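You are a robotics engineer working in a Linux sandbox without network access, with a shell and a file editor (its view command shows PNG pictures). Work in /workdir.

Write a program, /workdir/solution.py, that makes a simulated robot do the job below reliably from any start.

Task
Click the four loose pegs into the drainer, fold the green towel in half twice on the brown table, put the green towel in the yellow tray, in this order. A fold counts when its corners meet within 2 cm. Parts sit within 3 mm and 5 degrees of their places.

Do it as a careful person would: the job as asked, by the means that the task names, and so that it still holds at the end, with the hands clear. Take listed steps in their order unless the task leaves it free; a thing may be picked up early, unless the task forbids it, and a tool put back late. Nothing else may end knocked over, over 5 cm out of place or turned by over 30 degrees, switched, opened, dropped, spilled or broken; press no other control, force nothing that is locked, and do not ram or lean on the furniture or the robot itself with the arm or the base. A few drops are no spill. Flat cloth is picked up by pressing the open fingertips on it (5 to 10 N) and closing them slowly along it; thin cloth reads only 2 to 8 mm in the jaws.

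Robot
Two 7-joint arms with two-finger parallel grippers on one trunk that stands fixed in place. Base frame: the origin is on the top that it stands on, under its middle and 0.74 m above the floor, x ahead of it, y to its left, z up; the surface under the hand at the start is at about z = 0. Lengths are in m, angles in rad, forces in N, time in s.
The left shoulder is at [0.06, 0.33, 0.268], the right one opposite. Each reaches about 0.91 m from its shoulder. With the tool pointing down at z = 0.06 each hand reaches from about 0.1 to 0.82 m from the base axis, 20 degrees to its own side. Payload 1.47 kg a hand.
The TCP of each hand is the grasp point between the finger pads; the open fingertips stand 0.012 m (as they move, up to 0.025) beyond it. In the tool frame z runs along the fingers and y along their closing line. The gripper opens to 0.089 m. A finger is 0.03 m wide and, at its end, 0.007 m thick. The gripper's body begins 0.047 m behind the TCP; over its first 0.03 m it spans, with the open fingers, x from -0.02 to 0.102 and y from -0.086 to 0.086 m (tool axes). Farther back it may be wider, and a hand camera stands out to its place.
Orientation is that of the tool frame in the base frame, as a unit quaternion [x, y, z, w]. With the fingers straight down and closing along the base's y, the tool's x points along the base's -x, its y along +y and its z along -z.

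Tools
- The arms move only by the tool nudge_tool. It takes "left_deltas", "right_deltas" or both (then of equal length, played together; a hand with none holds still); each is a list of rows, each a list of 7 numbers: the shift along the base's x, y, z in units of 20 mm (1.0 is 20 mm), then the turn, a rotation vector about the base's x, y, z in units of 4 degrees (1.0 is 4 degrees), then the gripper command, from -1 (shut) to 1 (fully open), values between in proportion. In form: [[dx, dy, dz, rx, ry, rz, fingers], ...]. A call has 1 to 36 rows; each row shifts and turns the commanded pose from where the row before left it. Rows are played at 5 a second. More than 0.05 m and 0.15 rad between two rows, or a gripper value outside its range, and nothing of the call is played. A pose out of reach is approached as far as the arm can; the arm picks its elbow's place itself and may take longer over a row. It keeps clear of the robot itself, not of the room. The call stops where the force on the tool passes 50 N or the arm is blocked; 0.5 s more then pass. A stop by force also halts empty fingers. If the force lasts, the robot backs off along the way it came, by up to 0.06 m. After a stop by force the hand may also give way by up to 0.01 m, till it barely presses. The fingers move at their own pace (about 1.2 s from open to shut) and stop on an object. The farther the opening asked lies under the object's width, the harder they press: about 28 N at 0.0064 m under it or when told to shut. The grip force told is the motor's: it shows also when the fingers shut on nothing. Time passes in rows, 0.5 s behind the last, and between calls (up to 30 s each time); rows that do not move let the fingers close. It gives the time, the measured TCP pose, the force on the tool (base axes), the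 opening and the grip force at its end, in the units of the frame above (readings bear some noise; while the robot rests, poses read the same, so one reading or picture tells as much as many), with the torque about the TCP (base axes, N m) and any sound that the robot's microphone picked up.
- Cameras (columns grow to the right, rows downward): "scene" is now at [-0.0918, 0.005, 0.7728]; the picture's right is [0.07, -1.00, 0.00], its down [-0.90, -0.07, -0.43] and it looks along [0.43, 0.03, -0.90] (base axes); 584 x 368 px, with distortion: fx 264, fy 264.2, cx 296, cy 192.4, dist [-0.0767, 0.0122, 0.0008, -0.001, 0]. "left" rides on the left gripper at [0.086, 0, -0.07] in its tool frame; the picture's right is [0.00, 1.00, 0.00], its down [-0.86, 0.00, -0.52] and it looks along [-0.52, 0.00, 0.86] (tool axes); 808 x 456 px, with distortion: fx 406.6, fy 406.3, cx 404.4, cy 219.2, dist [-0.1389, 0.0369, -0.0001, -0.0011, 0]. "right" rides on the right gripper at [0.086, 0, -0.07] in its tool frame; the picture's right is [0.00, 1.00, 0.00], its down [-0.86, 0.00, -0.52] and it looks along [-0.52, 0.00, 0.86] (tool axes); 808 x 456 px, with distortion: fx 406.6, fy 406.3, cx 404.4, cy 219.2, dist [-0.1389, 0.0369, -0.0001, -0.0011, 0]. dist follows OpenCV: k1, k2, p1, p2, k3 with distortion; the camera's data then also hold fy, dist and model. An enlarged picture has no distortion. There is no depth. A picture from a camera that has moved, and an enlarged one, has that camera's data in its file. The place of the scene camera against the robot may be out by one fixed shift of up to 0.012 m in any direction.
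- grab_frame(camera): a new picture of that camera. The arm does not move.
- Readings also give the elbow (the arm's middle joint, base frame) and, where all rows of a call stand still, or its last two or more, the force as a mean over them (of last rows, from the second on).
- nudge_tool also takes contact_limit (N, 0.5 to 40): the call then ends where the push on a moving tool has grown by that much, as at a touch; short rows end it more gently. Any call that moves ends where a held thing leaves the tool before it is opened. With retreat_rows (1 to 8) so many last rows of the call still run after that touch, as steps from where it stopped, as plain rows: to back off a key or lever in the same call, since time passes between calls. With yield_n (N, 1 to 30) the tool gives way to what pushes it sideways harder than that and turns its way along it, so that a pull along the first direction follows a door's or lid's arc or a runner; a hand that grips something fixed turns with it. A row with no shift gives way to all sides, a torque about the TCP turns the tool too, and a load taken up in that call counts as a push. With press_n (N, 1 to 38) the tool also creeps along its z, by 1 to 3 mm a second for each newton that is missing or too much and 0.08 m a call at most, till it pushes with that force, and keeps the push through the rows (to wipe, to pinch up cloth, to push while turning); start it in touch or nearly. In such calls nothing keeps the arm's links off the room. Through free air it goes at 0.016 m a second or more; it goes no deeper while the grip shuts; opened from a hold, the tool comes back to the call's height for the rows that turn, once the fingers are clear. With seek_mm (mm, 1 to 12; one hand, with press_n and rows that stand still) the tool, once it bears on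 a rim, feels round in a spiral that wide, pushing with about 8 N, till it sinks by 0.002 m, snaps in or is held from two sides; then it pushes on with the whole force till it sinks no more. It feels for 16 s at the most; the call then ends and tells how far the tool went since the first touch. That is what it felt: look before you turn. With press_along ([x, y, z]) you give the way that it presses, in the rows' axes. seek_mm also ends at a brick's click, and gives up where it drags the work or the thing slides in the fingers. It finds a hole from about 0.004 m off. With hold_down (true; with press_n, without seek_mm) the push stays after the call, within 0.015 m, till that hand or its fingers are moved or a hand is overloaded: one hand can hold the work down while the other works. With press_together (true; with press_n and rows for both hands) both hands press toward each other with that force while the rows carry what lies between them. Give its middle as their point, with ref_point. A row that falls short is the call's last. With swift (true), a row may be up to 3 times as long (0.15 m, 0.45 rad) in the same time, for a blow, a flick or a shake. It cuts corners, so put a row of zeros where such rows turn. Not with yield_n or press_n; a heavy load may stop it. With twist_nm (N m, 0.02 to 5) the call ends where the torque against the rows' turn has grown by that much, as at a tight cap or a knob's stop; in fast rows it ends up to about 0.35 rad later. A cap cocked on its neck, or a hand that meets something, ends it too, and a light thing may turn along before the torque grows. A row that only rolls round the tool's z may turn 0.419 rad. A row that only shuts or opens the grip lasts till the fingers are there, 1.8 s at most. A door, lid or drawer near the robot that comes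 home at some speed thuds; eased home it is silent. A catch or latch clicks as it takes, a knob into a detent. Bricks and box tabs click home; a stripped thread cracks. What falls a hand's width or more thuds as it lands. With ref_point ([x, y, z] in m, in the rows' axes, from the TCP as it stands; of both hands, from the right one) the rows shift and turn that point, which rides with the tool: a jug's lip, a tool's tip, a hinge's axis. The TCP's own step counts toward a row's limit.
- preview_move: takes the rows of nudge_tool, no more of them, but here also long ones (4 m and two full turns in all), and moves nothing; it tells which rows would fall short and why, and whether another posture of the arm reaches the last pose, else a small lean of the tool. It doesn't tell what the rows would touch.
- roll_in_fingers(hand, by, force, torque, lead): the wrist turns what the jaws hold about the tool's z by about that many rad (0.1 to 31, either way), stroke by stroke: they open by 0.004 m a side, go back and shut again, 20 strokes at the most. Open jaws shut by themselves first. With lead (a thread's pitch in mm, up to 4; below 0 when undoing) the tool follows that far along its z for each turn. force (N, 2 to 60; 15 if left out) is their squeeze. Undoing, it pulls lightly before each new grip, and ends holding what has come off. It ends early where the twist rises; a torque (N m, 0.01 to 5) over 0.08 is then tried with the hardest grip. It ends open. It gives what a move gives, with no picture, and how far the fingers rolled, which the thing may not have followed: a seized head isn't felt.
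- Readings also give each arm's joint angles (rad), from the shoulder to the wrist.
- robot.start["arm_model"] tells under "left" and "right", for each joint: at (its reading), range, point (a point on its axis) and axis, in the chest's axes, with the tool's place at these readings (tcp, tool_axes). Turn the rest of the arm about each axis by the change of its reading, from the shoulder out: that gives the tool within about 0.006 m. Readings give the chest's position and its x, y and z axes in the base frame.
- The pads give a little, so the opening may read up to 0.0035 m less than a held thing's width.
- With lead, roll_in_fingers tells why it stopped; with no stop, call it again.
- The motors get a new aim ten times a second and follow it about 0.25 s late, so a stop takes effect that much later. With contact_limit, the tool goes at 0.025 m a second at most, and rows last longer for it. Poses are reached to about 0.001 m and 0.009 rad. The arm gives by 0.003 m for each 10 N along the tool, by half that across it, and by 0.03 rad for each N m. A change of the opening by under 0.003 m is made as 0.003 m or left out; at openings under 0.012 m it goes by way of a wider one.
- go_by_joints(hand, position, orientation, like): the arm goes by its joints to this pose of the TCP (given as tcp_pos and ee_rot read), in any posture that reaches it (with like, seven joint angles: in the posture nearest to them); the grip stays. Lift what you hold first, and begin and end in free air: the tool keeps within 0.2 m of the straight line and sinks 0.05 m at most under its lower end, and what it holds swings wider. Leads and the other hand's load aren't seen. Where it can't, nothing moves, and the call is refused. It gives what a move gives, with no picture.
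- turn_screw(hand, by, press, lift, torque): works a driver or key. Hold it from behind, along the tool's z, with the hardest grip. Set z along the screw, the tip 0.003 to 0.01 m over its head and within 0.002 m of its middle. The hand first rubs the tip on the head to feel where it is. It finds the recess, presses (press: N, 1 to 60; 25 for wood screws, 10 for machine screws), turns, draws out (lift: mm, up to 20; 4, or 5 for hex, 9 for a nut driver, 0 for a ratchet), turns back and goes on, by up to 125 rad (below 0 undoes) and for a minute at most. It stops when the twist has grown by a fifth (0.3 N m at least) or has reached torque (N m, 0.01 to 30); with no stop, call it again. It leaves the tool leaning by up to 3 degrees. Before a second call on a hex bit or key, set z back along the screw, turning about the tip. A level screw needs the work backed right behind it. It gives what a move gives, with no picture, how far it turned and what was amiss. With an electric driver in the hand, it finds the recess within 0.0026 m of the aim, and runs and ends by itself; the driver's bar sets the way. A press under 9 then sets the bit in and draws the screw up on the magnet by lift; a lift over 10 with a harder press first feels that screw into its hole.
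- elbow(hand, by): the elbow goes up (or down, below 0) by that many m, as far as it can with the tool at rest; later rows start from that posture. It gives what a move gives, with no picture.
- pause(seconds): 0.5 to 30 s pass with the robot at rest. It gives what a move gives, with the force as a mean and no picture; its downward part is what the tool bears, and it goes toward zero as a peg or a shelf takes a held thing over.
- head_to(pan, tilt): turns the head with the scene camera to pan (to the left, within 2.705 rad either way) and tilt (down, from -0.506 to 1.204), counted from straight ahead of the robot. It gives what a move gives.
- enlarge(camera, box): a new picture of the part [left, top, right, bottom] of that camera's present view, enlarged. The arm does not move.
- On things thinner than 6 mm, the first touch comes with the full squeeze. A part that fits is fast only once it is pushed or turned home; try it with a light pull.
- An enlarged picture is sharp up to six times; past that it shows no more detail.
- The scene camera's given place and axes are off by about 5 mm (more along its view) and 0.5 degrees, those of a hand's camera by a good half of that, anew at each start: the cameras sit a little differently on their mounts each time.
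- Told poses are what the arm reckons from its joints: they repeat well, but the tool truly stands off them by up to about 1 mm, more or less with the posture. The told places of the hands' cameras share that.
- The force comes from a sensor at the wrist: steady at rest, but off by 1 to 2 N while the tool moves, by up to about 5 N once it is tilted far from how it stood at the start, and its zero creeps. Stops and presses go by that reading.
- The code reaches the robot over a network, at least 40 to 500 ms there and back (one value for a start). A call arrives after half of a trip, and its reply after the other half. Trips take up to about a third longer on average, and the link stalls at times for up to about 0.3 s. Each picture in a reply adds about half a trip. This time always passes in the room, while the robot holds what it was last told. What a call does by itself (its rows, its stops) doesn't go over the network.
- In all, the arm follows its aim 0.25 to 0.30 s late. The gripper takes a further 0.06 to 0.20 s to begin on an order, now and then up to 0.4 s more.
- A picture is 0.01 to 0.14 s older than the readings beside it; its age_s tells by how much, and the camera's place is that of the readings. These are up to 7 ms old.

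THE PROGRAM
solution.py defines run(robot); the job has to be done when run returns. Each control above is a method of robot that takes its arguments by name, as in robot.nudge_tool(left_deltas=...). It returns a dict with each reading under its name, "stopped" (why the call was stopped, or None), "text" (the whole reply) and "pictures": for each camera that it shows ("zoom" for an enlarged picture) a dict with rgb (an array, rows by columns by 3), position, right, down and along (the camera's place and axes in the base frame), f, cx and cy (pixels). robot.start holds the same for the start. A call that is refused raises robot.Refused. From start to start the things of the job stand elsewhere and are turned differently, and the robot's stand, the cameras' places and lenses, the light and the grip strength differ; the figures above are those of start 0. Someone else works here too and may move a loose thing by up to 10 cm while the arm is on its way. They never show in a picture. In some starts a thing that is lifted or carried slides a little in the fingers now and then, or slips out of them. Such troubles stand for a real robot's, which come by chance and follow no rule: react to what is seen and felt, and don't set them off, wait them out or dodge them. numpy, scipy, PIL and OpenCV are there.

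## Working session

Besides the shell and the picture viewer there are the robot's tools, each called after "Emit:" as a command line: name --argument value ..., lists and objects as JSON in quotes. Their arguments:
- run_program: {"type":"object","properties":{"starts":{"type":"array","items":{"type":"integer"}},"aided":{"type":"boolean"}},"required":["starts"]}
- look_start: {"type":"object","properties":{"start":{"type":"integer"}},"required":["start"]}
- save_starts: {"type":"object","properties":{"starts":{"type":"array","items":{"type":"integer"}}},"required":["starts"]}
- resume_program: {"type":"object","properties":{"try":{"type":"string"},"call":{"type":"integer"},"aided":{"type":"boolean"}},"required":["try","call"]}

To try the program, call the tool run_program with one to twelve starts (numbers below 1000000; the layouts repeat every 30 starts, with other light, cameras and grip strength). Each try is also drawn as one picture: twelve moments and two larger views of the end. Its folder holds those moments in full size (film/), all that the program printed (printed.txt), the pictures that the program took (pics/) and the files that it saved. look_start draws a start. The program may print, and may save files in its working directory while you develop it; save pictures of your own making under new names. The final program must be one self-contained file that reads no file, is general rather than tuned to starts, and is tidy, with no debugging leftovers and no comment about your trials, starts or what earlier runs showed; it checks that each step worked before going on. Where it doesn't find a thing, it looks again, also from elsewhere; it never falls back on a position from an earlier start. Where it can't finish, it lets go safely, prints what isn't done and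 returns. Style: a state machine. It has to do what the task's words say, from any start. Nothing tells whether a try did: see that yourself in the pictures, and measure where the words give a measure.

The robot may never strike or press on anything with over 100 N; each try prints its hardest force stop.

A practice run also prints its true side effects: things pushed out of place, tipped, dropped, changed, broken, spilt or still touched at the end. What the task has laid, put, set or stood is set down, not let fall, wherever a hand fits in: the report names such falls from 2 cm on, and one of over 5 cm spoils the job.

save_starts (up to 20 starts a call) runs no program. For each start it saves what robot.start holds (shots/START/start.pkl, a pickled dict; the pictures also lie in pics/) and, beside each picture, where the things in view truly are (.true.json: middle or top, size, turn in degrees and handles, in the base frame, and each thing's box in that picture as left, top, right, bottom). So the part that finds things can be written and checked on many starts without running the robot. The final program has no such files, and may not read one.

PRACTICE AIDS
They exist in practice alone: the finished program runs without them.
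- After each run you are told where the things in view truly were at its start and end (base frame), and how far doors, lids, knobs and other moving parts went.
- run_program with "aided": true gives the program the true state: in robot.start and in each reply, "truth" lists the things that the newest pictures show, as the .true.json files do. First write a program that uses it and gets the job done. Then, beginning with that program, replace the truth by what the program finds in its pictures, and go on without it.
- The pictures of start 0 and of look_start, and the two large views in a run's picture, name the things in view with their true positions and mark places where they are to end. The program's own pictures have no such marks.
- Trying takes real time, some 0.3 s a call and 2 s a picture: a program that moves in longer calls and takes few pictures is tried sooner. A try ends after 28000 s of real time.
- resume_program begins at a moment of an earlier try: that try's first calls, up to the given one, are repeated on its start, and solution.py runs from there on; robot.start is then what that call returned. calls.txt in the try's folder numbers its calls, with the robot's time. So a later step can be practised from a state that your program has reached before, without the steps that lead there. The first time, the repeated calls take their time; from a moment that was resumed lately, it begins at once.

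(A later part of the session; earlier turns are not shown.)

```bash
cd /workdir; cat src/60_spread.py src/65_fold.py src/90_run.py
```

```text
# ---------------------------------------------------------------- the job: spreading the towel
TIPS = 0.025                # the shut fingertips stand this far below the TCP
HOVER_Z, HANG_Z = 0.12, 0.475
Grip = namedtuple("Grip", "opening inset lean")
ONE_LAYER, TWO_LAYERS, FOUR_LAYERS = Grip(0.05, 0.02, 2.0), Grip(0.055, 0.022, 4.0), Grip(0.065, 0.026, 7.0)
TOWEL = np.array([0.37, 0.26])
CORNER_TURN = np.radians(45)


class Spreader(RoomMaker):
    """The states that get the crumpled towel flat: corner, diagonal, long edge."""

    def __init__(self, robot):
        super().__init__(robot)
        self.holder = None

    @property
    def lead(self):
        """The hand whose arm stands nearer to the patch."""
        return "left" if self.mid > 0 else "right"

    def abreast(self, ahead, span, z, turn=0.0):
        """Both hands side by side, their cameras turned inward by turn."""
        return {hand: easy(hand, self.spot(ahead, SIDE[hand] * span / 2, z), -SIDE[hand] * turn) for hand in HANDS}

    def together(self, *stages, **options):
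        return self.arms.travel({hand: [stage[hand] for stage in stages] for hand in HANDS}, **options)

    def span(self):
        return distance(*(self.arms.place(hand) for hand in HANDS))

    def overview(self, whole_table=False):
        """The towel as the head sees it."""
        low, high = (((0.0, -0.6), (0.68, 0.7)) if whole_table else
                     (self.spot(-0.34, -0.27, 0.0)[:2], self.spot(0.08, 0.27, 0.0)[:2]))
        bounds = at(list(itertools.product(*zip(low, high))), 0.0)
        return Cloth(self.arms.enlarge("scene", self.head_view, bounds, 4), low, high)

    def hand_fits(self, hand, xy, az, opening):
        """Whether the hand can stand on the table there."""
        frame, other = Box(xy, az, None), self.arms.pose(OTHER[hand])
        body = frame.place([(0.105, 0.025), (0.105, -0.025), (0.0, 0.07), (0.0, -0.07), (-0.04, 0.0)])
        tips = frame.place(list(itertools.product((-0.016, 0.016), np.linspace(-1, 1, 15) * (opening / 2 + 0.008))))
        return (0.215 < distance(xy, BASE[hand]) < 0.70 and abs(wrap(az - radial(hand, xy))) < np.radians(135)
                and self.has_room(body) and np.linalg.norm(body - other.p[:2], axis=1).min() > 0.11
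                and self.table.outside(tips).max() < 0.012 and self.block.outside(tips).min() > 0.002
                and np.abs(self.tray.outside(tips) + 0.002).min() > 0.004)

    def pinch_pose(self, hand, corner, grip=ONE_LAYER):
        """The hand closing along a corner's middle line, its camera on a side where there is room; or None.

        It leans so that the outer finger sweeps the table while the inner one rests on the cloth."""
        xy = corner.tip + grip.inset * direction(corner.inward)
        for az in sorted(corner.inward + np.array([-1, 1]) * np.pi / 2, key=lambda az: abs(wrap(az - radial(hand, xy)))):
            if self.hand_fits(hand, xy, az, grip.opening):
                return Pose(at(xy, TIPS), az, np.radians(grip.lean) * direction(corner.inward))
        return None

    def holds(self, hand):
        return self.arms.asked[hand] < 0.02 and self.arms.opening(hand) > 0.0014

    def holds_corner(self, hand):
        """Only at one of its own corners is the towel's outline both pointed and a single layer."""
        return self.holds(hand) and self.arms.asked[hand] == 0 and self.arms.opening(hand) < 0.0037

    def close_look(self, hand, near, reach=0.09):
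        return Cloth(self.arms.look(hand), near - reach, near + reach, 0.001)

    def hover(self, hand, pose, opening, z=HOVER_Z):
        way = self.route(hand, pose) if distance(self.arms.place(hand)[:2], pose.p[:2]) > 0.05 else []
        self.arms.go(hand, *way, pose._replace(p=at(pose.p, z)), opening=opening)

    def nip(self, hand, pose, grip):
        """Presses the open fingertips on the cloth and closes them slowly; tells whether they hold it.

        Where one layer is meant and more are felt, the fingers don't shut: a hard grip would knot them."""
        arms = self.arms
        arms.go(hand, pose._replace(p=at(pose.p, 0.08)), pose._replace(p=at(pose.p, 0.05)), step=0.03, opening=grip.opening)
        arms.go(hand, pose._replace(p=at(pose.p, 0.012)), contact_limit=4, slack=0.02)
        felt = [arms.place(hand)[2]]
        try:
            if grip is ONE_LAYER:
                arms.close_pressing(hand, 0.007)
                felt += [arms.opening(hand), arms.squeeze(hand)]
                arms.go(hand, arms.shifted(hand, 0.006 * UP), slack=0.02)
                felt += [arms.opening(hand), arms.squeeze(hand), arms.force(hand)[2]]
                if arms.squeeze(hand) < 3:
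                    arms.grip({hand: 0.0})
            else:
                arms.close_pressing(hand, 0.0)
        except Slipped:
            return False
        note("pinched", hand, felt, arms.place(hand), "w", arms.opening(hand))
        return self.holds(hand)

    def pinch(self, hand, corner):
        """Pinches a corner of the towel, after a close look at it; tells whether the fingers hold the towel."""
        for _ in range(3):
            pose = self.pinch_pose(hand, corner)
            if pose is None:
                break
            self.hover(hand, pose, ONE_LAYER.opening)
            near = [c for c in self.close_look(hand, corner.tip).corners(0.03)
                    if distance(c.tip, corner.tip) < 0.045 and abs(wrap(c.inward - corner.inward)) < 1.0]
            corner = min(near, key=lambda c: distance(c.tip, corner.tip) + 0.03 * c.flaw, default=None)
            note("corner", hand, corner and tuple(corner), true_near(corner))
            pose = corner and self.pinch_pose(hand, corner)
            if pose is None:
                break
            if self.nip(hand, pose, ONE_LAYER):
                return True
            self.let_go(hand)
        return False

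    def let_go(self, *hands):
        self.arms.grip({hand: 0.05 for hand in hands})

    def stretch(self, z, turn=0.0):
        """Lifts the towel between both hands and draws it taut; gives their span."""
        ahead, span = -0.06, np.clip(self.span(), 0.22, 0.30)
        self.together(self.abreast(ahead, span, z, turn))
        self.together(self.abreast(ahead, 0.44, z, turn), contact_limit=2)
        note("stretch", self.span(), [self.arms.opening(h) for h in HANDS])
        if not all(self.holds(hand) for hand in HANDS):
            raise Setback("the towel slipped out")
        return self.span()

    def take_corner(self):
        """Takes the towel, as it lies, by what looks most like one of its corners."""
        self.park(*HANDS)
        cloth = self.overview(whole_table=True)
        note_truth(self.arms)
        choices = sorted(itertools.product(cloth.corners(), HANDS), key=lambda choice: choice[0].flaw
                         - 4 * distance(choice[0].tip, cloth.outline.mean(0)) + 0.6 * (choice[1] != self.lead))
        for corner, hand in [choice for choice in choices if self.pinch_pose(choice[1], choice[0])][:3]:
            if self.pinch(hand, corner):
                self.holder = hand
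                return self.lift_towel
            self.park(hand)
        raise Setback("no corner of the towel could be pinched")

    def lift_towel(self):
        """Lifts it step by step, closing the fingers further as layers slide out of them."""
        arms, hand = self.arms, self.holder
        start, end = arms.pose(hand), self.in_lane(hand, -0.17, 0.42)
        for share in ((1.0,) if arms.asked[hand] == 0 else (0.2, 0.45, 0.7, 1.0)):
            try:
                arms.go(hand, easy(hand, at(start.p + (end.p - start.p) * share / 3, start.p[2] + 0.36 * share), start.az), step=0.025)
            except Slipped:
                note("slipping")
            while arms.asked[hand] > 0 and arms.squeeze(hand) < 2:
                arms.grip({hand: arms.asked[hand] - 0.0035 if arms.asked[hand] > 0.005 else 0.0})
            note("lifted", arms.asked[hand], arms.opening(hand), arms.squeeze(hand))
            if not self.holds(hand):
                raise Setback("the towel slipped out")
        return self.take_tail if hand == self.lead and self.holds_corner(hand) else self.lay_out

    def in_lane(self, hand, along, z):
        """A pose over the lane that crosses the patch toward the leading hand's side."""
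        place = self.spot(-0.06, along * SIDE[self.lead], z)
        place[1] = np.clip(place[1], BASE[hand][1] - 0.6, BASE[hand][1] + 0.6)
        return easy(hand, place)

    def lay_out(self):
        """Lays the towel down at full length, so that its corners may come free."""
        arms, hand = self.arms, self.holder
        arms.swing_to(hand, self.in_lane(hand, -0.19, 0.44), step=0.03)
        arms.go(hand, *(self.in_lane(hand, *point) for point in ((-0.09, 0.31), (0.18, 0.11), (0.19, 0.06))), step=0.03)
        self.let_go(hand)
        return self.take_corner

    def take_tail(self):
        """Hung from a corner the towel ends in the opposite one: trails that on to the table and pinches it."""
        arms, holder, picker = self.arms, self.lead, OTHER[self.lead]
        for _ in range(2):
            arms.go(holder, easy(holder, at(arms.place(holder), 0.38), arms.pose(holder).az), step=0.03)
            arms.swing_to(holder, self.in_lane(holder, -0.19, HANG_Z), step=0.03)
            arms.go(holder, self.in_lane(holder, 0.08, 0.33), self.in_lane(holder, 0.23, 0.21), step=0.03)
            cloth = self.overview()
            note_truth(arms)
            if not self.holds(holder):
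                raise Setback("the towel slipped out")
            tails = [c for c in cloth.corners() if self.pinch_pose(picker, c)]
            tail = min(tails, key=lambda c: SIDE[holder] * c.tip[1] + 0.08 * c.flaw, default=None)
            if tail and self.pinch(picker, tail) and self.holds_corner(picker):
                return self.open_up
            self.let_go(picker)
            self.park(picker)
        return self.lay_out

    def open_up(self):
        """The span between two held corners tells which they are."""
        span = self.stretch(0.33)
        if span < 0.27:
            raise Setback("the towel does not open")
        return self.take_ear if span > 0.365 else self.lay_flat

    def take_ear(self):
        """Held by its diagonal the towel lets its other corners hang: lays them down and pinches one."""
        arms, span = self.arms, self.span() - 0.012
        self.together(self.abreast(0.05, span, 0.255), step=0.03)
        self.together(self.abreast(-0.08, span, 0.19), self.abreast(-0.17, span, 0.10), step=0.025)
        cloth = self.overview()
        note_truth(arms)
        ears = [c for c in cloth.corners() if abs(wrap(c.inward - np.pi)) < 0.9 and abs(c.tip[1] - self.mid) < 0.13]
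        note("ears", [tuple(c) for c in ears])
        if not ears:
            raise Setback("no corner of the towel lies free")
        ear = max(ears, key=lambda c: c.tip[0] - 0.05 * c.flaw)
        picker = "left" if ear.tip[1] > self.mid else "right"
        self.let_go(picker)
        if not (self.pinch(picker, ear) and self.holds_corner(picker) and 0.27 < self.stretch(0.33, CORNER_TURN) < 0.365):
            raise Setback("a long edge of the towel was not found")
        return self.lay_flat

    def lay_flat(self):
        """Lays the towel, hanging from a long edge, on the patch: its lower edge comes to lie farthest."""
        span = self.span() - 0.008
        self.together(self.abreast(0.09, span, 0.285, CORNER_TURN), step=0.03)
        self.together(*(self.abreast(ahead, span, z, CORNER_TURN) for ahead, z in
                        ((-0.03, 0.225), (-0.17, 0.125), (-0.18, 0.06))), step=0.025)
        self.let_go(*HANDS)
        self.park(*HANDS)
        return self.take_edge
# ---------------------------------------------------------------- the job: folding the towel
class Folder(Spreader):
    """The states that fold the towel twice and lay it in the tray."""

    def far_corner(self, cloth, hand, near, reach):
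        """The corner at the far edge on that hand's side."""
        inward = -SIDE[hand] * 0.75 * np.pi
        found = [c for c in cloth.corners(0.03) if abs(wrap(c.inward - inward)) < 0.6 and distance(c.tip, near) < reach]
        if not found:
            raise Setback("a far corner of the towel does not lie free")
        return min(found, key=lambda c: c.tip @ direction(inward))

    def take_edge(self):
        cloth = self.overview()
        note_truth(self.arms)
        note("flat", tuple(cloth.box()), cloth.area, [tuple(c) for c in cloth.corners()])
        corners = {hand: self.far_corner(cloth, hand, self.spot(0.0, SIDE[hand] * TOWEL[0] / 2, 0.0)[:2], 0.1) for hand in HANDS}
        if not all(self.pinch(hand, corners[hand]) and self.holds_corner(hand) for hand in HANDS):
            raise Setback("a far corner of the towel could not be pinched")
        return self.fold_once

    def fold_once(self):
        """Hangs the towel from one long edge, lays its lower half and brings the held corners on to the lying ones."""
        arms, span, turn = self.arms, self.span() - 0.004, CORNER_TURN
        self.together(self.abreast(-0.04, span, 0.16, turn), self.abreast(-0.04, span, 0.31, turn),
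                      self.abreast(0.09, span, 0.28, turn), step=0.03)
        peering = {hand: pose._replace(lean=np.radians(15) * direction(pose.az))
                   for hand, pose in self.abreast(-0.09, span, 0.11, turn).items()}
        self.together(*(self.abreast(ahead, span, z, turn) for ahead, z in
                        ((-0.01, 0.225), (-0.135, 0.165), (-0.125, 0.135))), peering, step=0.02)
        tips = {}
        for hand in HANDS:
            near = self.spot(0.0, SIDE[hand] * TOWEL[0] / 2, 0.0)[:2]
            tips[hand] = self.far_corner(self.close_look(hand, near), hand, near, 0.07).tip
        note_truth(arms)
        note("tips", tips)
        ahead = -across(unit(tips["left"] - tips["right"]))
        middle = (tips["left"] + tips["right"]) / 2 - 0.016 * ahead
        stages = [{hand: easy(hand, at(middle + SIDE[hand] * span / 2 * across(ahead) - short * ahead, z),
                              heading(ahead) - SIDE[hand] * turn) for hand in HANDS} for short, z in ((0.02, 0.06), (0.003, 0.042), (0.0, 0.033))]
        self.together(*stages, step=0.01, slack=0.002)
        arms.look("left"), arms.look("right")
        note_truth(arms)
        self.let_go(*HANDS)
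        self.park(*HANDS)
        return self.fold_twice

    def strip_end(self, hand, near, inward, grip):
        """The middle of the folded towel's end, from close by."""
        pose = self.pinch_pose(hand, Corner(near, inward, 0.0), grip)
        if pose is None:
            raise Setback("the folded towel cannot be reached")
        self.arms.go(hand, *self.route(hand, easy(hand, at(near + 0.015 * direction(pose.az), 0.2), pose.az)), opening=MAX_OPENING)
        cloth = self.close_look(hand, near, 0.13)
        frame = Box(near, inward, None)
        local = frame.local(cloth.outline)
        sides = local[(local[:, 0] > 0.02) & (local[:, 0] < 0.06), 1]
        middle = (sides.max() + sides.min()) / 2
        end = local[(np.abs(local[:, 1] - middle) < 0.045) & (local[:, 0] < 0.04)]
        slope, offset = np.polyfit(end[:, 1] - middle, end[:, 0], 1)
        note("end", frame.place((offset, middle)), slope, "width", np.ptp(sides))
        return Corner(frame.place((offset, middle)), inward - np.arctan(slope), np.pi)

    def fold_twice(self):
        arms = self.arms
        cloth = self.overview()
        strip = cloth.box()
        note_truth(arms)
        note("strip", tuple(strip), cloth.area)
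        hand = self.lead
        along = direction(strip.yaw) * np.sign(direction(strip.yaw)[1]) * SIDE[self.tray_hand()]
        goal = self.strip_end(hand, strip.centre + strip.size[0] / 2 * along, heading(-along), TWO_LAYERS)
        end = self.strip_end(hand, strip.centre - strip.size[0] / 2 * along, heading(along), TWO_LAYERS)
        start = self.pinch_pose(hand, end, TWO_LAYERS)
        if not self.nip(hand, start, TWO_LAYERS):
            raise Setback("the fingers missed the towel's end")
        finish = Pose(at(goal.tip + (TWO_LAYERS.inset + 0.002) * direction(goal.inward), 0.037),
                      start.az + wrap(goal.inward + np.pi - end.inward))
        rise = 0.4 * distance(start.p, finish.p)
        arc = [blend(start, finish, (1 - np.cos(angle)) / 2) for angle in np.linspace(0, np.pi, 11)]
        arms.go(hand, *[pose._replace(p=pose.p + rise * np.sin(angle) * UP)
                        for pose, angle in zip(arc, np.linspace(0, np.pi, 11))][1:6], step=0.015)
        self.overview()
        note_truth(arms)
        arms.go(hand, *[pose._replace(p=pose.p + rise * np.sin(angle) * UP)
                        for pose, angle in zip(arc, np.linspace(0, np.pi, 11))][6:], step=0.015)
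        arms.look(hand)
        note_truth(arms)
        self.let_go(hand)
        self.park(hand)
        return self.carry

    def carry(self):
        arms, hand = self.arms, self.tray_hand()
        cloth = self.overview()
        packet = cloth.box()
        note_truth(arms)
        note("folded", tuple(packet), cloth.area)
        along = direction(packet.yaw) * np.sign(direction(packet.yaw)[1]) * SIDE[hand]
        end = self.strip_end(hand, packet.centre + packet.size[0] / 2 * along, heading(-along), FOUR_LAYERS)
        pose = self.pinch_pose(hand, end, FOUR_LAYERS)
        if not self.nip(hand, pose, FOUR_LAYERS):
            raise Setback("the fingers missed the folded towel")
        arms.go(hand, *(Pose(at(pose.p[:2] + run * direction(end.inward), z), pose.az) for run, z in
                        ((0.01, 0.09), (0.06, 0.17), (0.09, 0.26))), step=0.02)
        self.overview()
        note_truth(arms)
        ways = [[easy(hand, at(self.tray.centre + run * direction(yaw), z), yaw + np.pi + pose.az - end.inward)
                 for run, z in ((-0.11, 0.26), (-0.11, 0.205), (-0.04, 0.165), (0.045, 0.085), (0.068, 0.042))]
                for yaw in (self.tray.yaw, self.tray.yaw + np.pi)]
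        way = max(ways, key=lambda way: min(distance(pose.p[:2], BASE[hand]) for pose in way))
        arms.swing_to(hand, way[0], step=0.02)
        arms.go(hand, *way[1:], step=0.015)
        arms.look("scene")
        note_truth(arms)
        self.let_go(hand)
        self.park(hand)
        arms.enlarge("scene", self.head_view, at(self.tray.place([(.15, .12), (-.15, .12), (.15, -.12), (-.15, -.12)]), 0.0), 4)
        note_truth(arms)
        return self.tidy_up

    def tidy_up(self):
        if self.tray_home:
            self.slide_tray(self.tray_home.centre)
        self.park(*HANDS)
        return None
# ---------------------------------------------------------------- the state machine
class Job(PegWorker):
    setbacks = 0

    def again(self, state, why):
        note("AGAIN", why)
        self.setbacks += 1
        return state if self.setbacks < 4 else None

    def pegs_done(self):
        print("pegs done")
        return None

    def work(self, state):
        while state:
            note("state", state.__name__)
            try:
                state = state()
            except Setback as setback:
                print("setback:", setback)
                note("SETBACK", setback)
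                self.setbacks += 1
                if self.arms.opening(self.hand or "left") > 0.005 and self.arms.asked[self.hand or "left"] == 0 or self.setbacks > 1:
                    return
                self.arms.go(self.hand, self.arms.pose(self.hand)._replace(p=at(self.arms.place(self.hand), CARRY_Z)))
                state = self.survey


def run(robot):
    job = Job(robot)
    job.work(job.begin)
```

```bash
cd /workdir; cat dev/rec.py dev/x_cloth.py dev/build.py dev/vw.py dev/sv.py dev/t_corner.py dev/lg.sh
```

```text
# development recorder: note() log + every view pickled
import pickle as _pk, os as _os
_log=open('log.txt','w'); _n=[0,0.0,0]
def _fmt(x):
    if isinstance(x,(float,np.floating)): return f'{x:.4g}'
    if isinstance(x,np.ndarray): return np.array2string(x,precision=4,suppress_small=True,separator=',',max_line_width=999).replace(' ','').replace('\n','')
    if isinstance(x,(tuple,list)): return '('+' '.join(_fmt(y) for y in x)+')'
    if isinstance(x,dict): return '{'+' '.join(f'{k}:{_fmt(y)}' for k,y in x.items())+'}'
    return str(x)
def note(*a): print(f'c{_n[2]} t{_n[1]:.0f} v{_n[0]}',*map(_fmt,a),file=_log,flush=True)
_call=Arms.call
def _rec_call(self,control,**kw):
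    _n[2]+=1
    r=_call(self,control,**kw); _n[1]=r.get('t',_n[1])
    if r.get('heard') and control!='x': note('heard',r['heard'])
    if r.get('stopped') and 'as much as' not in r['stopped']: note('stopped',r['stopped'])
    if control in('grab_frame','enlarge'):
        _n[0]+=1; cam=kw['camera']; pic=dict(list(r['pictures'].values())[0]); pic['rgb']=cv2.imencode('.jpg',np.ascontiguousarray(pic['rgb']),[cv2.IMWRITE_JPEG_QUALITY,97,cv2.IMWRITE_JPEG_SAMPLING_FACTOR,cv2.IMWRITE_JPEG_SAMPLING_FACTOR_444])[1]
        with open('views.pkl','ab') as f: _pk.dump(dict(n=_n[0],call=_n[2],cam=cam,zoom=control=='enlarge',pic=pic,mount=self.mount.get(cam),tcp={h:self.place(h) for h in HANDS},pose={h:tuple(self.pose(h)) for h in HANDS},w={h:self.opening(h) for h in HANDS},truth=r.get('truth')),f)
    return r
Arms.call=_rec_call
def own_corners(arms):
    return _last.get('own')
_last={}
_call2=Arms.call
def _truth_call(self,control,**kw):
    r=_call2(self,control,**kw)
    for t in r.get('truth') or []:
        if 'own_corners' in t and control in('grab_frame','enlarge'): _last['own']=np.array(t['own_corners']); _last['t']=t
    return r
Arms.call=_truth_call
def note_truth(arms):
    if 'own' in _last: note('  TRUTH',_last['own'],'open',_last['t'].get('lies_open'),'top',_last['t'].get('top_z'),'tcp',[arms.place(h) for h in HANDS])
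def true_near(corner):
    if corner is None or 'own' not in _last: return ''
    d=np.linalg.norm(_last['own'][:,:2]-corner.tip,axis=1); return f'true#{d.argmin()} {d.min()*1000:.0f}mm z{_last["own"][d.argmin(),2]:.3f}'
import time as _tm; _t0=_tm.time()
import traceback
class Dev(Job,Folder):
    n=0
    def pegs_done(self): return self.make_room
    def put_down(self):
        held=[h for h in HANDS if self.holds(h)]
        if len(held)==2: self.together(self.abreast(-.04,min(self.span(),.3),.25),self.abreast(-.15,min(self.span(),.3),.07),step=.03)
        elif held:
            self.holder=held[0]; self.let_go(OTHER[held[0]]); self.park(OTHER[held[0]]); return self.lift_towel
        self.let_go(*HANDS); return self.take_corner
    def go_on(self,state):
        while state:
            note('state',state.__name__,int(_tm.time()-_t0))
            try: state=state()
            except Setback as s:
                note('SETBACK',s); self.arms.look('scene'); note_truth(self.arms); self.n+=1
                if self.n>2 or self.far is None or state.__name__ in('make_room','carry','tidy_up','fold_twice') or 'limit' in str(s) or 'blocked' in str(s): return
                state=self.put_down
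            except Exception: note(traceback.format_exc()); return
            if _n[1]>520: return
    def survey(self):
        nxt=super().survey()
        return self.make_room if self.table.centre[0]>.25 and SKIP_FLIPPED_PEGS else nxt
SKIP_FLIPPED_PEGS=True
def run(robot):
    j=Dev(robot); j.go_on(j.begin)
import glob,sys,os
# build.py [extra files...] : concatenates src/*.py (+ extras) into solution.py ; --only N keeps files with prefix < N
args=sys.argv[1:]; lim=100; out='/workdir/solution.py'
if args and args[0]=='--only': lim=int(args[1]); args=args[2:]
if args and args[0]=='--out': out=args[1]; args=args[2:]
fs=[f for f in sorted(glob.glob('/workdir/src/*.py')) if int(os.path.basename(f)[:2])<lim]+args
open(out,'w').write('\n\n'.join(open(f).read().rstrip('\n')+'\n' for f in fs))
# vw.py cols width run:n,n,n run:n ...  -> view/a.png  (true corners marked when known)
from sv import *; from mont import *
ns=load_src(); ims=[];lab=[]; w=int(sys.argv[2])
for a in sys.argv[3:]:
    run,ns_=a.split(':'); R=recs(run); idx=[]
    for n in ns_.split(','): idx+=list(range(int(n.split('-')[0]),int(n.split('-')[-1])+1))
    for n in idx:
        if n in R:
            im=R[n]['pic']['rgb'][:,:,::-1].copy(); k=w/im.shape[1]; im=cv2.resize(im,(w,int(k*im.shape[0])),interpolation=cv2.INTER_AREA)
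            for t in R[n].get('truth') or []:
                if 'own_corners' in t:
                    for i,p in enumerate(view_of(ns,R[n]).project(np.array(t['own_corners']))*k):
                        if abs(p).max()<3000: p=tuple(int(v) for v in p); cv2.circle(im,p,3,(0,0,255),-1); cv2.putText(im,str(i),(p[0]+4,p[1]),0,.45,(255,255,255),1)
            ims.append(im); lab.append(f"{run.split('start')[-1]}:{n} {R[n]['cam']}")
cv2.imwrite('/workdir/view/a.png',mont(ims,int(sys.argv[1]),lab))
import pickle,glob,json,sys,os
sys.path.insert(0,'/workdir/dev')
def load_src(lim=100):
    ns={}
    for f in sorted(glob.glob('/workdir/src/*.py')):
        if int(os.path.basename(f)[:2])<lim: exec(compile(open(f).read(),f,'exec'),ns)
    return ns
def surveys(pat='014'):
    out={}
    for d in glob.glob(f'/workdir/runs/{pat}_start*'):
        if os.path.exists(d+'/survey.pkl'): out[int(d.split('start')[-1])]=pickle.load(open(d+'/survey.pkl','rb'))
    return dict(sorted(out.items()))
def views(ns,sv):
    import numpy as np
    V={}
    for h in ns['HANDS']:
        m=ns['find_mount'](ns['View'](sv[h+'_open']))
        if m is None: print('no mount',h); m=np.zeros(6)
        for k in ('_open','_shut'): V[h+k]=ns['hand_view'](sv[h+k],np.array(sv['reading'][h+'_tcp_pos']),m)
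    V['scene']=ns['View'](sv['scene']); return V
def truth(s,extra=()):
    out=[]
    for f in glob.glob(f'/workdir/shots/{s}/pics/*.true.json'):
        d=json.load(open(f)); out+=d if isinstance(d,list) else d.get('things',[])
    out+=list(extra); u={}
    for t in out: u[t['name']+str(t.get('centre'))]=t
    return list(u.values())
def get(T,name,key='centre'): return [t for t in T if t['name']==name and key in t]
def rundir(pat):
    return sorted(glob.glob('/workdir/runs/'+pat+('' if 'start' in pat else '*')))[-1]
def recs(pat):
    import cv2
    out={}
    with open(rundir(pat)+'/views.pkl','rb') as f:
        while True:
            try: r=pickle.load(f)
            except EOFError: break
            r['pic']['rgb']=cv2.imdecode(r['pic']['rgb'],1); out[r['n']]=r
    return out
def view_of(ns,r):
    return ns['hand_view'](r['pic'],r['tcp'][r['cam']],r['mount']) if r['cam']!='scene' and not r['zoom'] else ns['View'](r['pic'])
from sv import *; from mont import *
import pickle
ns=load_src(); globals().update({k:ns[k] for k in('Cloth','sample','direction','across','unit','at')})
def dataset(runs):
    D=[]
    for d in sorted(sum((glob.glob(f'/workdir/runs/{r}_start*') for r in runs),[])):
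        run=os.path.basename(d)
        if not os.path.exists(d+'/views.pkl'): continue
        for n,r in recs(run).items():
            T=[t for t in r.get('truth') or [] if 'own_corners' in t]
            if not T or (r['cam']=='scene' and not r['zoom']): continue
            if r['cam']!='scene' and not(0.1<r['tcp'][r['cam']][2]<.135 and r['w'][r['cam']]>.03): continue
            own=np.array(T[0]['own_corners']); V=view_of(ns,r)
            if r['zoom'] and V.focal[0]<600: continue
            c=r['tcp'][r['cam']][:2] if r['cam']!='scene' else own[:,:2].mean(0); h=.1 if r['cam']!='scene' else .28
            C=Cloth(V,c-h,c+h,.001)
            for k in C.corners(.03):
                if r['cam']!='scene' and np.linalg.norm(k.tip-c)>.05: continue
                if any(np.linalg.norm(k.tip-r['tcp'][hh][:2])<.09 and r['w'][hh]<.02 for hh in('left','right')): continue
                e=np.linalg.norm(V.on_level(V.project(own),.002)-k.tip,axis=1); i=e.argmin()
                g=ns['Box'](k.tip,k.inward,None).place(np.stack(np.meshgrid(np.arange(-.02,.08,.0008),np.arange(-.05,.05,.0008)),-1))
                D.append(dict(id=f'{run[1:3]}_{run[9:]}:{n}',zoom=r['zoom'],err=e[i],z=own[i,2],flaw=k.flaw,im=V.sample(V.rgb,at(g,.002)),feat=getattr(C,'debug',{}).get(tuple(k.tip))))
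    return D
if __name__=='__main__':
    D=dataset(sys.argv[1].split(',')); pickle.dump(D,open('/tmp/corners.pkl','wb')); print(len(D))
    D=sorted(D,key=lambda d:d['flaw']); a,b=map(int,sys.argv[2].split('-')); ims=[]
    for d in D[a:b]:
        im=np.ascontiguousarray(d['im'][:,:,::-1]); ok=d['err']<(.016 if d['zoom'] else .007)
        cv2.rectangle(im,(0,0),(124,124),(0,255,0) if ok else (0,0,255),2); cv2.putText(im,f"{d['flaw']:.2f}{'z' if d['zoom'] else ''}",(3,14),0,.45,(255,255,255),1); ims.append(im)
    ims+=[ims[0]*0]*(-len(ims)%15); cv2.imwrite('/workdir/view/a.png',np.vstack([np.hstack(ims[i:i+15]) for i in range(0,len(ims),15)]))
#!/bin/bash
# lg.sh RUN [grep-pattern to keep] [width]
for d in /workdir/runs/$1_start*; do echo "== ${d##*/}"; grep -E "${2:-.}" $d/log.txt | sed 's/ tcp .*//; s/\b0\.\([0-9]\)/.\1/g; s/; the commanded.*//' | cut -c1-${3:-170}; done
```

```bash
cd /workdir; dev/lg.sh 026 'corner |pinched|lifted|slipping|stretch|SETBACK' 150 | head -150
```

```text
== 026_start10
c114 t140 v25 state take_corner 168
c119 t151 v27 corner left ([.0485,.106] -.2427 .3178) true#2 16mm z0.001
c124 t158 v27 pinched left (.0262 .05 0 .0071 1.5 .4) [.0675,.1004,.0332] w .0024
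c125 t161 v27 lifted 0 .002 21.6
c131 t174 v29 corner right ([.3081,.2385] 2.027 .1205) true#0 2mm z0.001
c135 t182 v29 pinched right (.0244 .0116 17.7 .0112 16.4 2.4) [.2993,.2567,.0273] w .0112
c143 t202 v31 corner right ([.2886,.2545] .6402 .3399) true#0 47mm z0.004
c148 t212 v31 pinched right (.0251 .0027 9.4 .0065 1.3 2.6) [.3048,.2657,.0274] w .0027
c150 t218 v31 stretch .3554 (.002 .0027)
c156 t232 v32 SETBACK a far corner of the towel does not lie free
c158 t233 v33 state take_corner 389
c162 t240 v35 corner left ([.2105,.117] 1.344 .2517) true#0 0mm z0.001
c167 t249 v35 pinched left (.0258 .0056 0 .006 .4 .3) [.2152,.1361,.0316] w .002
c168 t253 v35 lifted 0 .002 28
c181 t283 v37 state take_corner 516
c186 t290 v39 corner left None 
c190 t298 v40 corner left ([.376,.1815] 1.007 .1093) true#2 3mm z0.009
c195 t307 v40 pinched left (.0242 .006 1 .0056 .3 .2) [.3871,.1986,.0296] w .002
c196 t311 v40 lifted 0 .002 27.7
c202 t321 v42 corner right ([.3011,.2175] 1.532 .3283) true#0 2mm z0.001
c207 t331 v42 pinched right (.0247 .0053 1.8 .0053 .4 2.4) [.3022,.2379,.0269] w .0024
c209 t337 v42 stretch .4204 (.002 .0024)
c215 t347 v44 corner right ([.3781,.242] 2.821 .2387) true#1 3mm z0.001
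c220 t356 v44 pinched right (.024 .0071 0 .0071 0 1.9) [.3591,.2482,.0264] w .0024
c222 t360 v44 stretch .3175 (.002 .0024)
c230 t377 v46 corner left ([.4161,.4685] -2.696 .569) true#3 5mm z0.001
c235 t386 v46 pinched left (.0238 .0071 0 .0071 0 .2) [.3985,.4599,.0291] w .0024
c237 t390 v47 corner right ([.4021,.117] 2.256 .2407) true#0 3mm z0.006
c241 t397 v47 pinched right (.0243 .0044 6.1 .0044 5.8 .3) [.389,.1328,.0266] w .0044
c241 t397 v47 SETBACK a far corner of the towel could not be pinched
c243 t399 v48 SETBACK stopped in row 6 (right hand): the held thing left the tool
== 026_start13
c20 t33 v7 state take_corner 42
c24 t42 v9 corner right ([.335,-.05] -2.448 .418) true#2 23mm z0.001
c29 t51 v9 pinched right (.0281 .0064 3.9 .0048 .3 .2) [.3195,-.0631,.032] w .0024
c30 t55 v9 lifted 0 .0024 28
c36 t68 v11 corner left ([.397,-.01] -1.625 .495) true#0 0mm z0.001
c41 t79 v11 pinched left (.0254 .0048 6.4 .0073 .1 2) [.3956,-.031,.0287] w .002
c43 t85 v11 stretch .4069 (.002 .0024)
c49 t96 v13 corner left ([.4325,-.0065] -2.529 1.095) true#1 20mm z0.014
c54 t107 v13 pinched left (.0236 .0064 .1 .0073 .3 -.1) [.4154,-.017,.0266] w .0029
c56 t111 v13 stretch .3267 (.0029 .0024)
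c64 t126 v15 corner left ([.4025,.1165] -2.253 .3831) true#0 3mm z0.008
c69 t135 v15 pinched left (.0238 .0048 2.3 .0044 .1 -.1) [.3895,.1016,.0273] w .002
c71 t138 v16 corner right ([.3945,-.241] 2.309 .3196) true#3 2mm z0.001
c76 t147 v16 pinched right (.0238 .0059 2.6 .0059 2.5 .3) [.3808,-.2254,.0285] w .0029
c93 t179 v23 pinched right (.0241) [.3625,.0731,.0263] w .0048
c106 t206 v27 pinched right (.0244) [.3459,-.2821,.0266] w .0044
== 026_start20
c20 t34 v7 state take_corner 42
c24 t43 v9 corner right ([.343,.0305] -2.563 .5297) true#2 43mm z0.001
c28 t51 v9 pinched right (.0264 .0115 15.8 .0109 13.7 .7) [.3259,.0189,.0316] w .0109
c29 t52 v9 lifted .007 .0104 12.9
c30 t54 v9 lifted .007 .0104 12.5
c31 t55 v9 lifted .007 .0104 13.1
c32 t57 v9 lifted .007 .0104 12.6
c35 t67 v9 state take_corner 105
c40 t75 v11 corner right ([.3505,-.28] .7177 .08332) true#2 1mm z0.001
c45 t84 v11 pinched right (.0313 .0056 5.2 .0039 1.3 1) [.3661,-.2679,.0308] w .002
c46 t88 v11 lifted 0 .002 26.3
c52 t102 v13 corner left ([.3655,-.0135] -2.254 .5342) true#1 5mm z0.008
c57 t113 v13 pinched left (.0347 .0059 1.5 .0056 .2 .7) [.3532,-.0286,.0283] w .0017
c59 t118 v13 stretch .3842 (.0017 .002)
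c65 t129 v15 corner left ([.434,.026] -2.879 .6127) true#0 0mm z0.001
c70 t139 v15 pinched left (.024 .0053 3.9 .0045 .5 .1) [.4152,.0206,.0284] w .002
c72 t143 v15 stretch .3527 (.002 .002)
c77 t154 v16 SETBACK a far corner of the towel does not lie free
c79 t155 v17 state take_corner 346
c82 t160 v19 corner right ([.3445,.022] -3.083 .4029) true#1 53mm z0.001
c86 t169 v19 pinched right (.0255 .0115 17.4 .0112 17 .5) [.3245,.0203,.0302] w .0112
c89 t174 v19 lifted 0 .0028 25.7
c90 t175 v19 lifted 0 .0028 26.3
c91 t177 v19 lifted 0 .0028 25.9
c92 t179 v19 lifted 0 .0028 26
c98 t190 v21 corner left ([.4085,-.0885] -1.883 .3196) true#3 10mm z0.017
c103 t200 v21 pinched left (.024 .0059 1.1 .0056 .4 1.2) [.4023,-.1072,.0268] w .002
c105 t206 v21 stretch .37 (.002 .0028)
c111 t217 v23 corner right ([.397,-.1675] 2.825 .8776) true#0 4mm z0.010
c116 t227 v23 pinched right (.024 .0039 1.1 .0076 .3 0) [.3791,-.1619,.0285] w .0017
c118 t232 v23 stretch .3561 (.002 .002)
c125 t246 v25 corner left ([.4045,.156] -2.098 .3984) true#2 2mm z0.002
c130 t256 v25 pinched left (.0239 .0048 2.8 .0039 .2 .4) [.3944,.1389,.0281] w .002
c132 t260 v26 corner right ([.4925,-.1905] 2.357 .4295) true#1 1mm z0.001
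c136 t268 v26 pinched right (.0241 .0059 3.8 .0056 3.1 .2) [.4767,-.1742,.0277] w .0056
c136 t268 v26 SETBACK a far corner of the towel could not be pinched
c139 t274 v27 state take_corner 651
c143 t280 v29 corner right ([.365,-.2725] 2.243 .1535) true#0 29mm z0.001
c148 t291 v29 pinched right (.0253 .0064 1.9 .0059 .9 .7) [.3526,-.2567,.03] w .0036
c149 t295 v29 lifted 0 .0036 26.2
c155 t308 v31 corner left ([.3575,-.0595] -.7972 .3701) true#2 77mm z0.005
c160 t318 v31 pinched left (.0241 .0045 2.3 .0039 1.5 1.2) [.3716,-.0737,.0275] w .0028
c162 t324 v31 stretch .3186 (.0028 .0036)
c167 t335 v32 SETBACK a far corner of the towel does not lie free
== 026_start22
c20 t32 v7 state take_corner 40
c24 t39 v9 corner right ([.3755,-.079] -2.993 .09001) true#2 2mm z0.001
c29 t53 v9 pinched right (.0272 .0071 0 .0071 .1 .7) [.3562,-.0817,.0309] w 0
c32 t56 v10 corner right ([.3855,-.08] 3.067 .3825) true#2 1mm z0.001
c36 t64 v10 pinched right (.0267 .0101 10.5 .0061 17.6 2.7) [.3659,-.0777,.032] w .0061
c37 t66 v10 lifted .007 .0053 9.9
c39 t69 v10 lifted .0035 .0048 4.2
c40 t70 v10 lifted .0035 .0048 3.3
c41 t72 v10 lifted .0035 .0048 4
c44 t80 v10 state take_corner 147
c48 t86 v12 corner right ([.3655,-.3095] 1.73 .4838) true#2 26mm z0.001
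c51 t93 v13 corner right ([.35,.1] -1.439 .3121) true#0 0mm z0.001
c55 t100 v13 pinched right (.0244 .0092 9.6 .0071 5.5 2.4) [.3525,.0804,.0294] w .0071
c58 t105 v13 lifted 0 .0023 23.6
c59 t106 v13 lifted 0 .0023 23.8
c60 t107 v13 lifted 0 .0023 23.9
c61 t109 v13 lifted 0 .0023 23.4
c67 t121 v15 corner left ([.354,.039] -1.562 .3039) true#2 12mm z0.001
c71 t130 v15 pinched left (.025 .0124 13.4 .0115 11.6 .3) [.3533,.0189,.0303] w .0115
c79 t151 v17 corner left ([.3435,.03] -1.44 .4103) true#2 15mm z0.002
c83 t163 v17 pinched left (.0254 .0128 14.8 .0097 7.2 2.8) [.3469,.0106,.031] w .0097
c88 t178 v17 state take_corner 355
c92 t186 v19 corner right ([.3245,.131] -1.766 .06533) true#2 9mm z0.003
c96 t194 v19 pinched right (.0244 .0105 12.7 .0084 7.8 2.1) [.321,.1112,.0296] w .0084
c98 t196 v19 lifted .0035 .0032 11.2
c99 t198 v19 lifted .0035 .0032 11.1
c100 t199 v19 lifted .0035 .0032 11.6
c101 t201 v19 lifted .0035 .0032 11.3
c104 t210 v19 state take_corner 420
c108 t217 v21 corner right ([.4195,.078] -1.711 .0766) true#1 33mm z0.014
c113 t228 v21 pinched right (.0248 .0071 .2 .0076 .3 .6) [.4167,.0578,.03] w .0032
c114 t231 v21 lifted 0 .0032 24.1
c120 t243 v23 corner left ([.4955,-.0755] -2.988 .3775) true#2 33mm z0.015
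c125 t252 v23 pinched left (.024 .0053 .9 .0048 .1 -.1) [.4764,-.0782,.0269] w .0023
c127 t256 v23 stretch .3328 (.0023 .0036)
c132 t267 v24 SETBACK a far corner of the towel does not lie free
c134 t268 v25 state take_corner 589
c137 t271 v27 corner right ([.2855,-.2585] 2.731 1.436) true#0 52mm z0.023
c142 t287 v27 pinched right (.0257 .0048 5.7 .0061 1.1 .9) [.2672,-.2511,.0305] w .0036
c143 t291 v27 lifted 0 .0036 9.2
c149 t304 v29 corner left ([.4525,-.07] -1.632 .1267) true#2 3mm z0.010
c154 t314 v29 pinched left (.0237 .0076 .3 .0067 .3 .7) [.4515,-.0899,.0267] w .0023
c156 t318 v29 stretch .3334 (.0023 .0036)
c161 t329 v30 SETBACK a far corner of the towel does not lie free
c163 t330 v31 state take_corner 740
c166 t333 v33 corner right ([.2815,-.273] 1.824 .3043) true#0 70mm z0.019
c171 t342 v33 pinched right (.0244 .0076 2 .0071 1 .4) [.2776,-.2533,.0304] w .0027
c172 t346 v33 lifted 0 .0027 20.2
c178 t358 v35 corner left ([.3265,-.0425] -1.077 .466) true#2 7mm z0.020
c183 t368 v35 pinched left (.0239 .0063 .2 .0067 .7 .9) [.3363,-.0606,.0264] w .0021
c185 t372 v35 stretch .3587 (.0023 .0027)
c190 t384 v36 SETBACK a far corner of the towel does not lie free
== 026_start4
c20 t39 v7 state take_corner 45
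c24 t47 v9 corner right ([.2605,-.2105] 2.336 .3568) true#2 2mm z0.001
```

```bash
cd /workdir/dev; python vw.py 4 480 026_start13:8,12,14 026_start20:8,14,16,22,24 026_start22:8,24,30,36 026_start10:26,32,43,45
```

```text
(no output)
```

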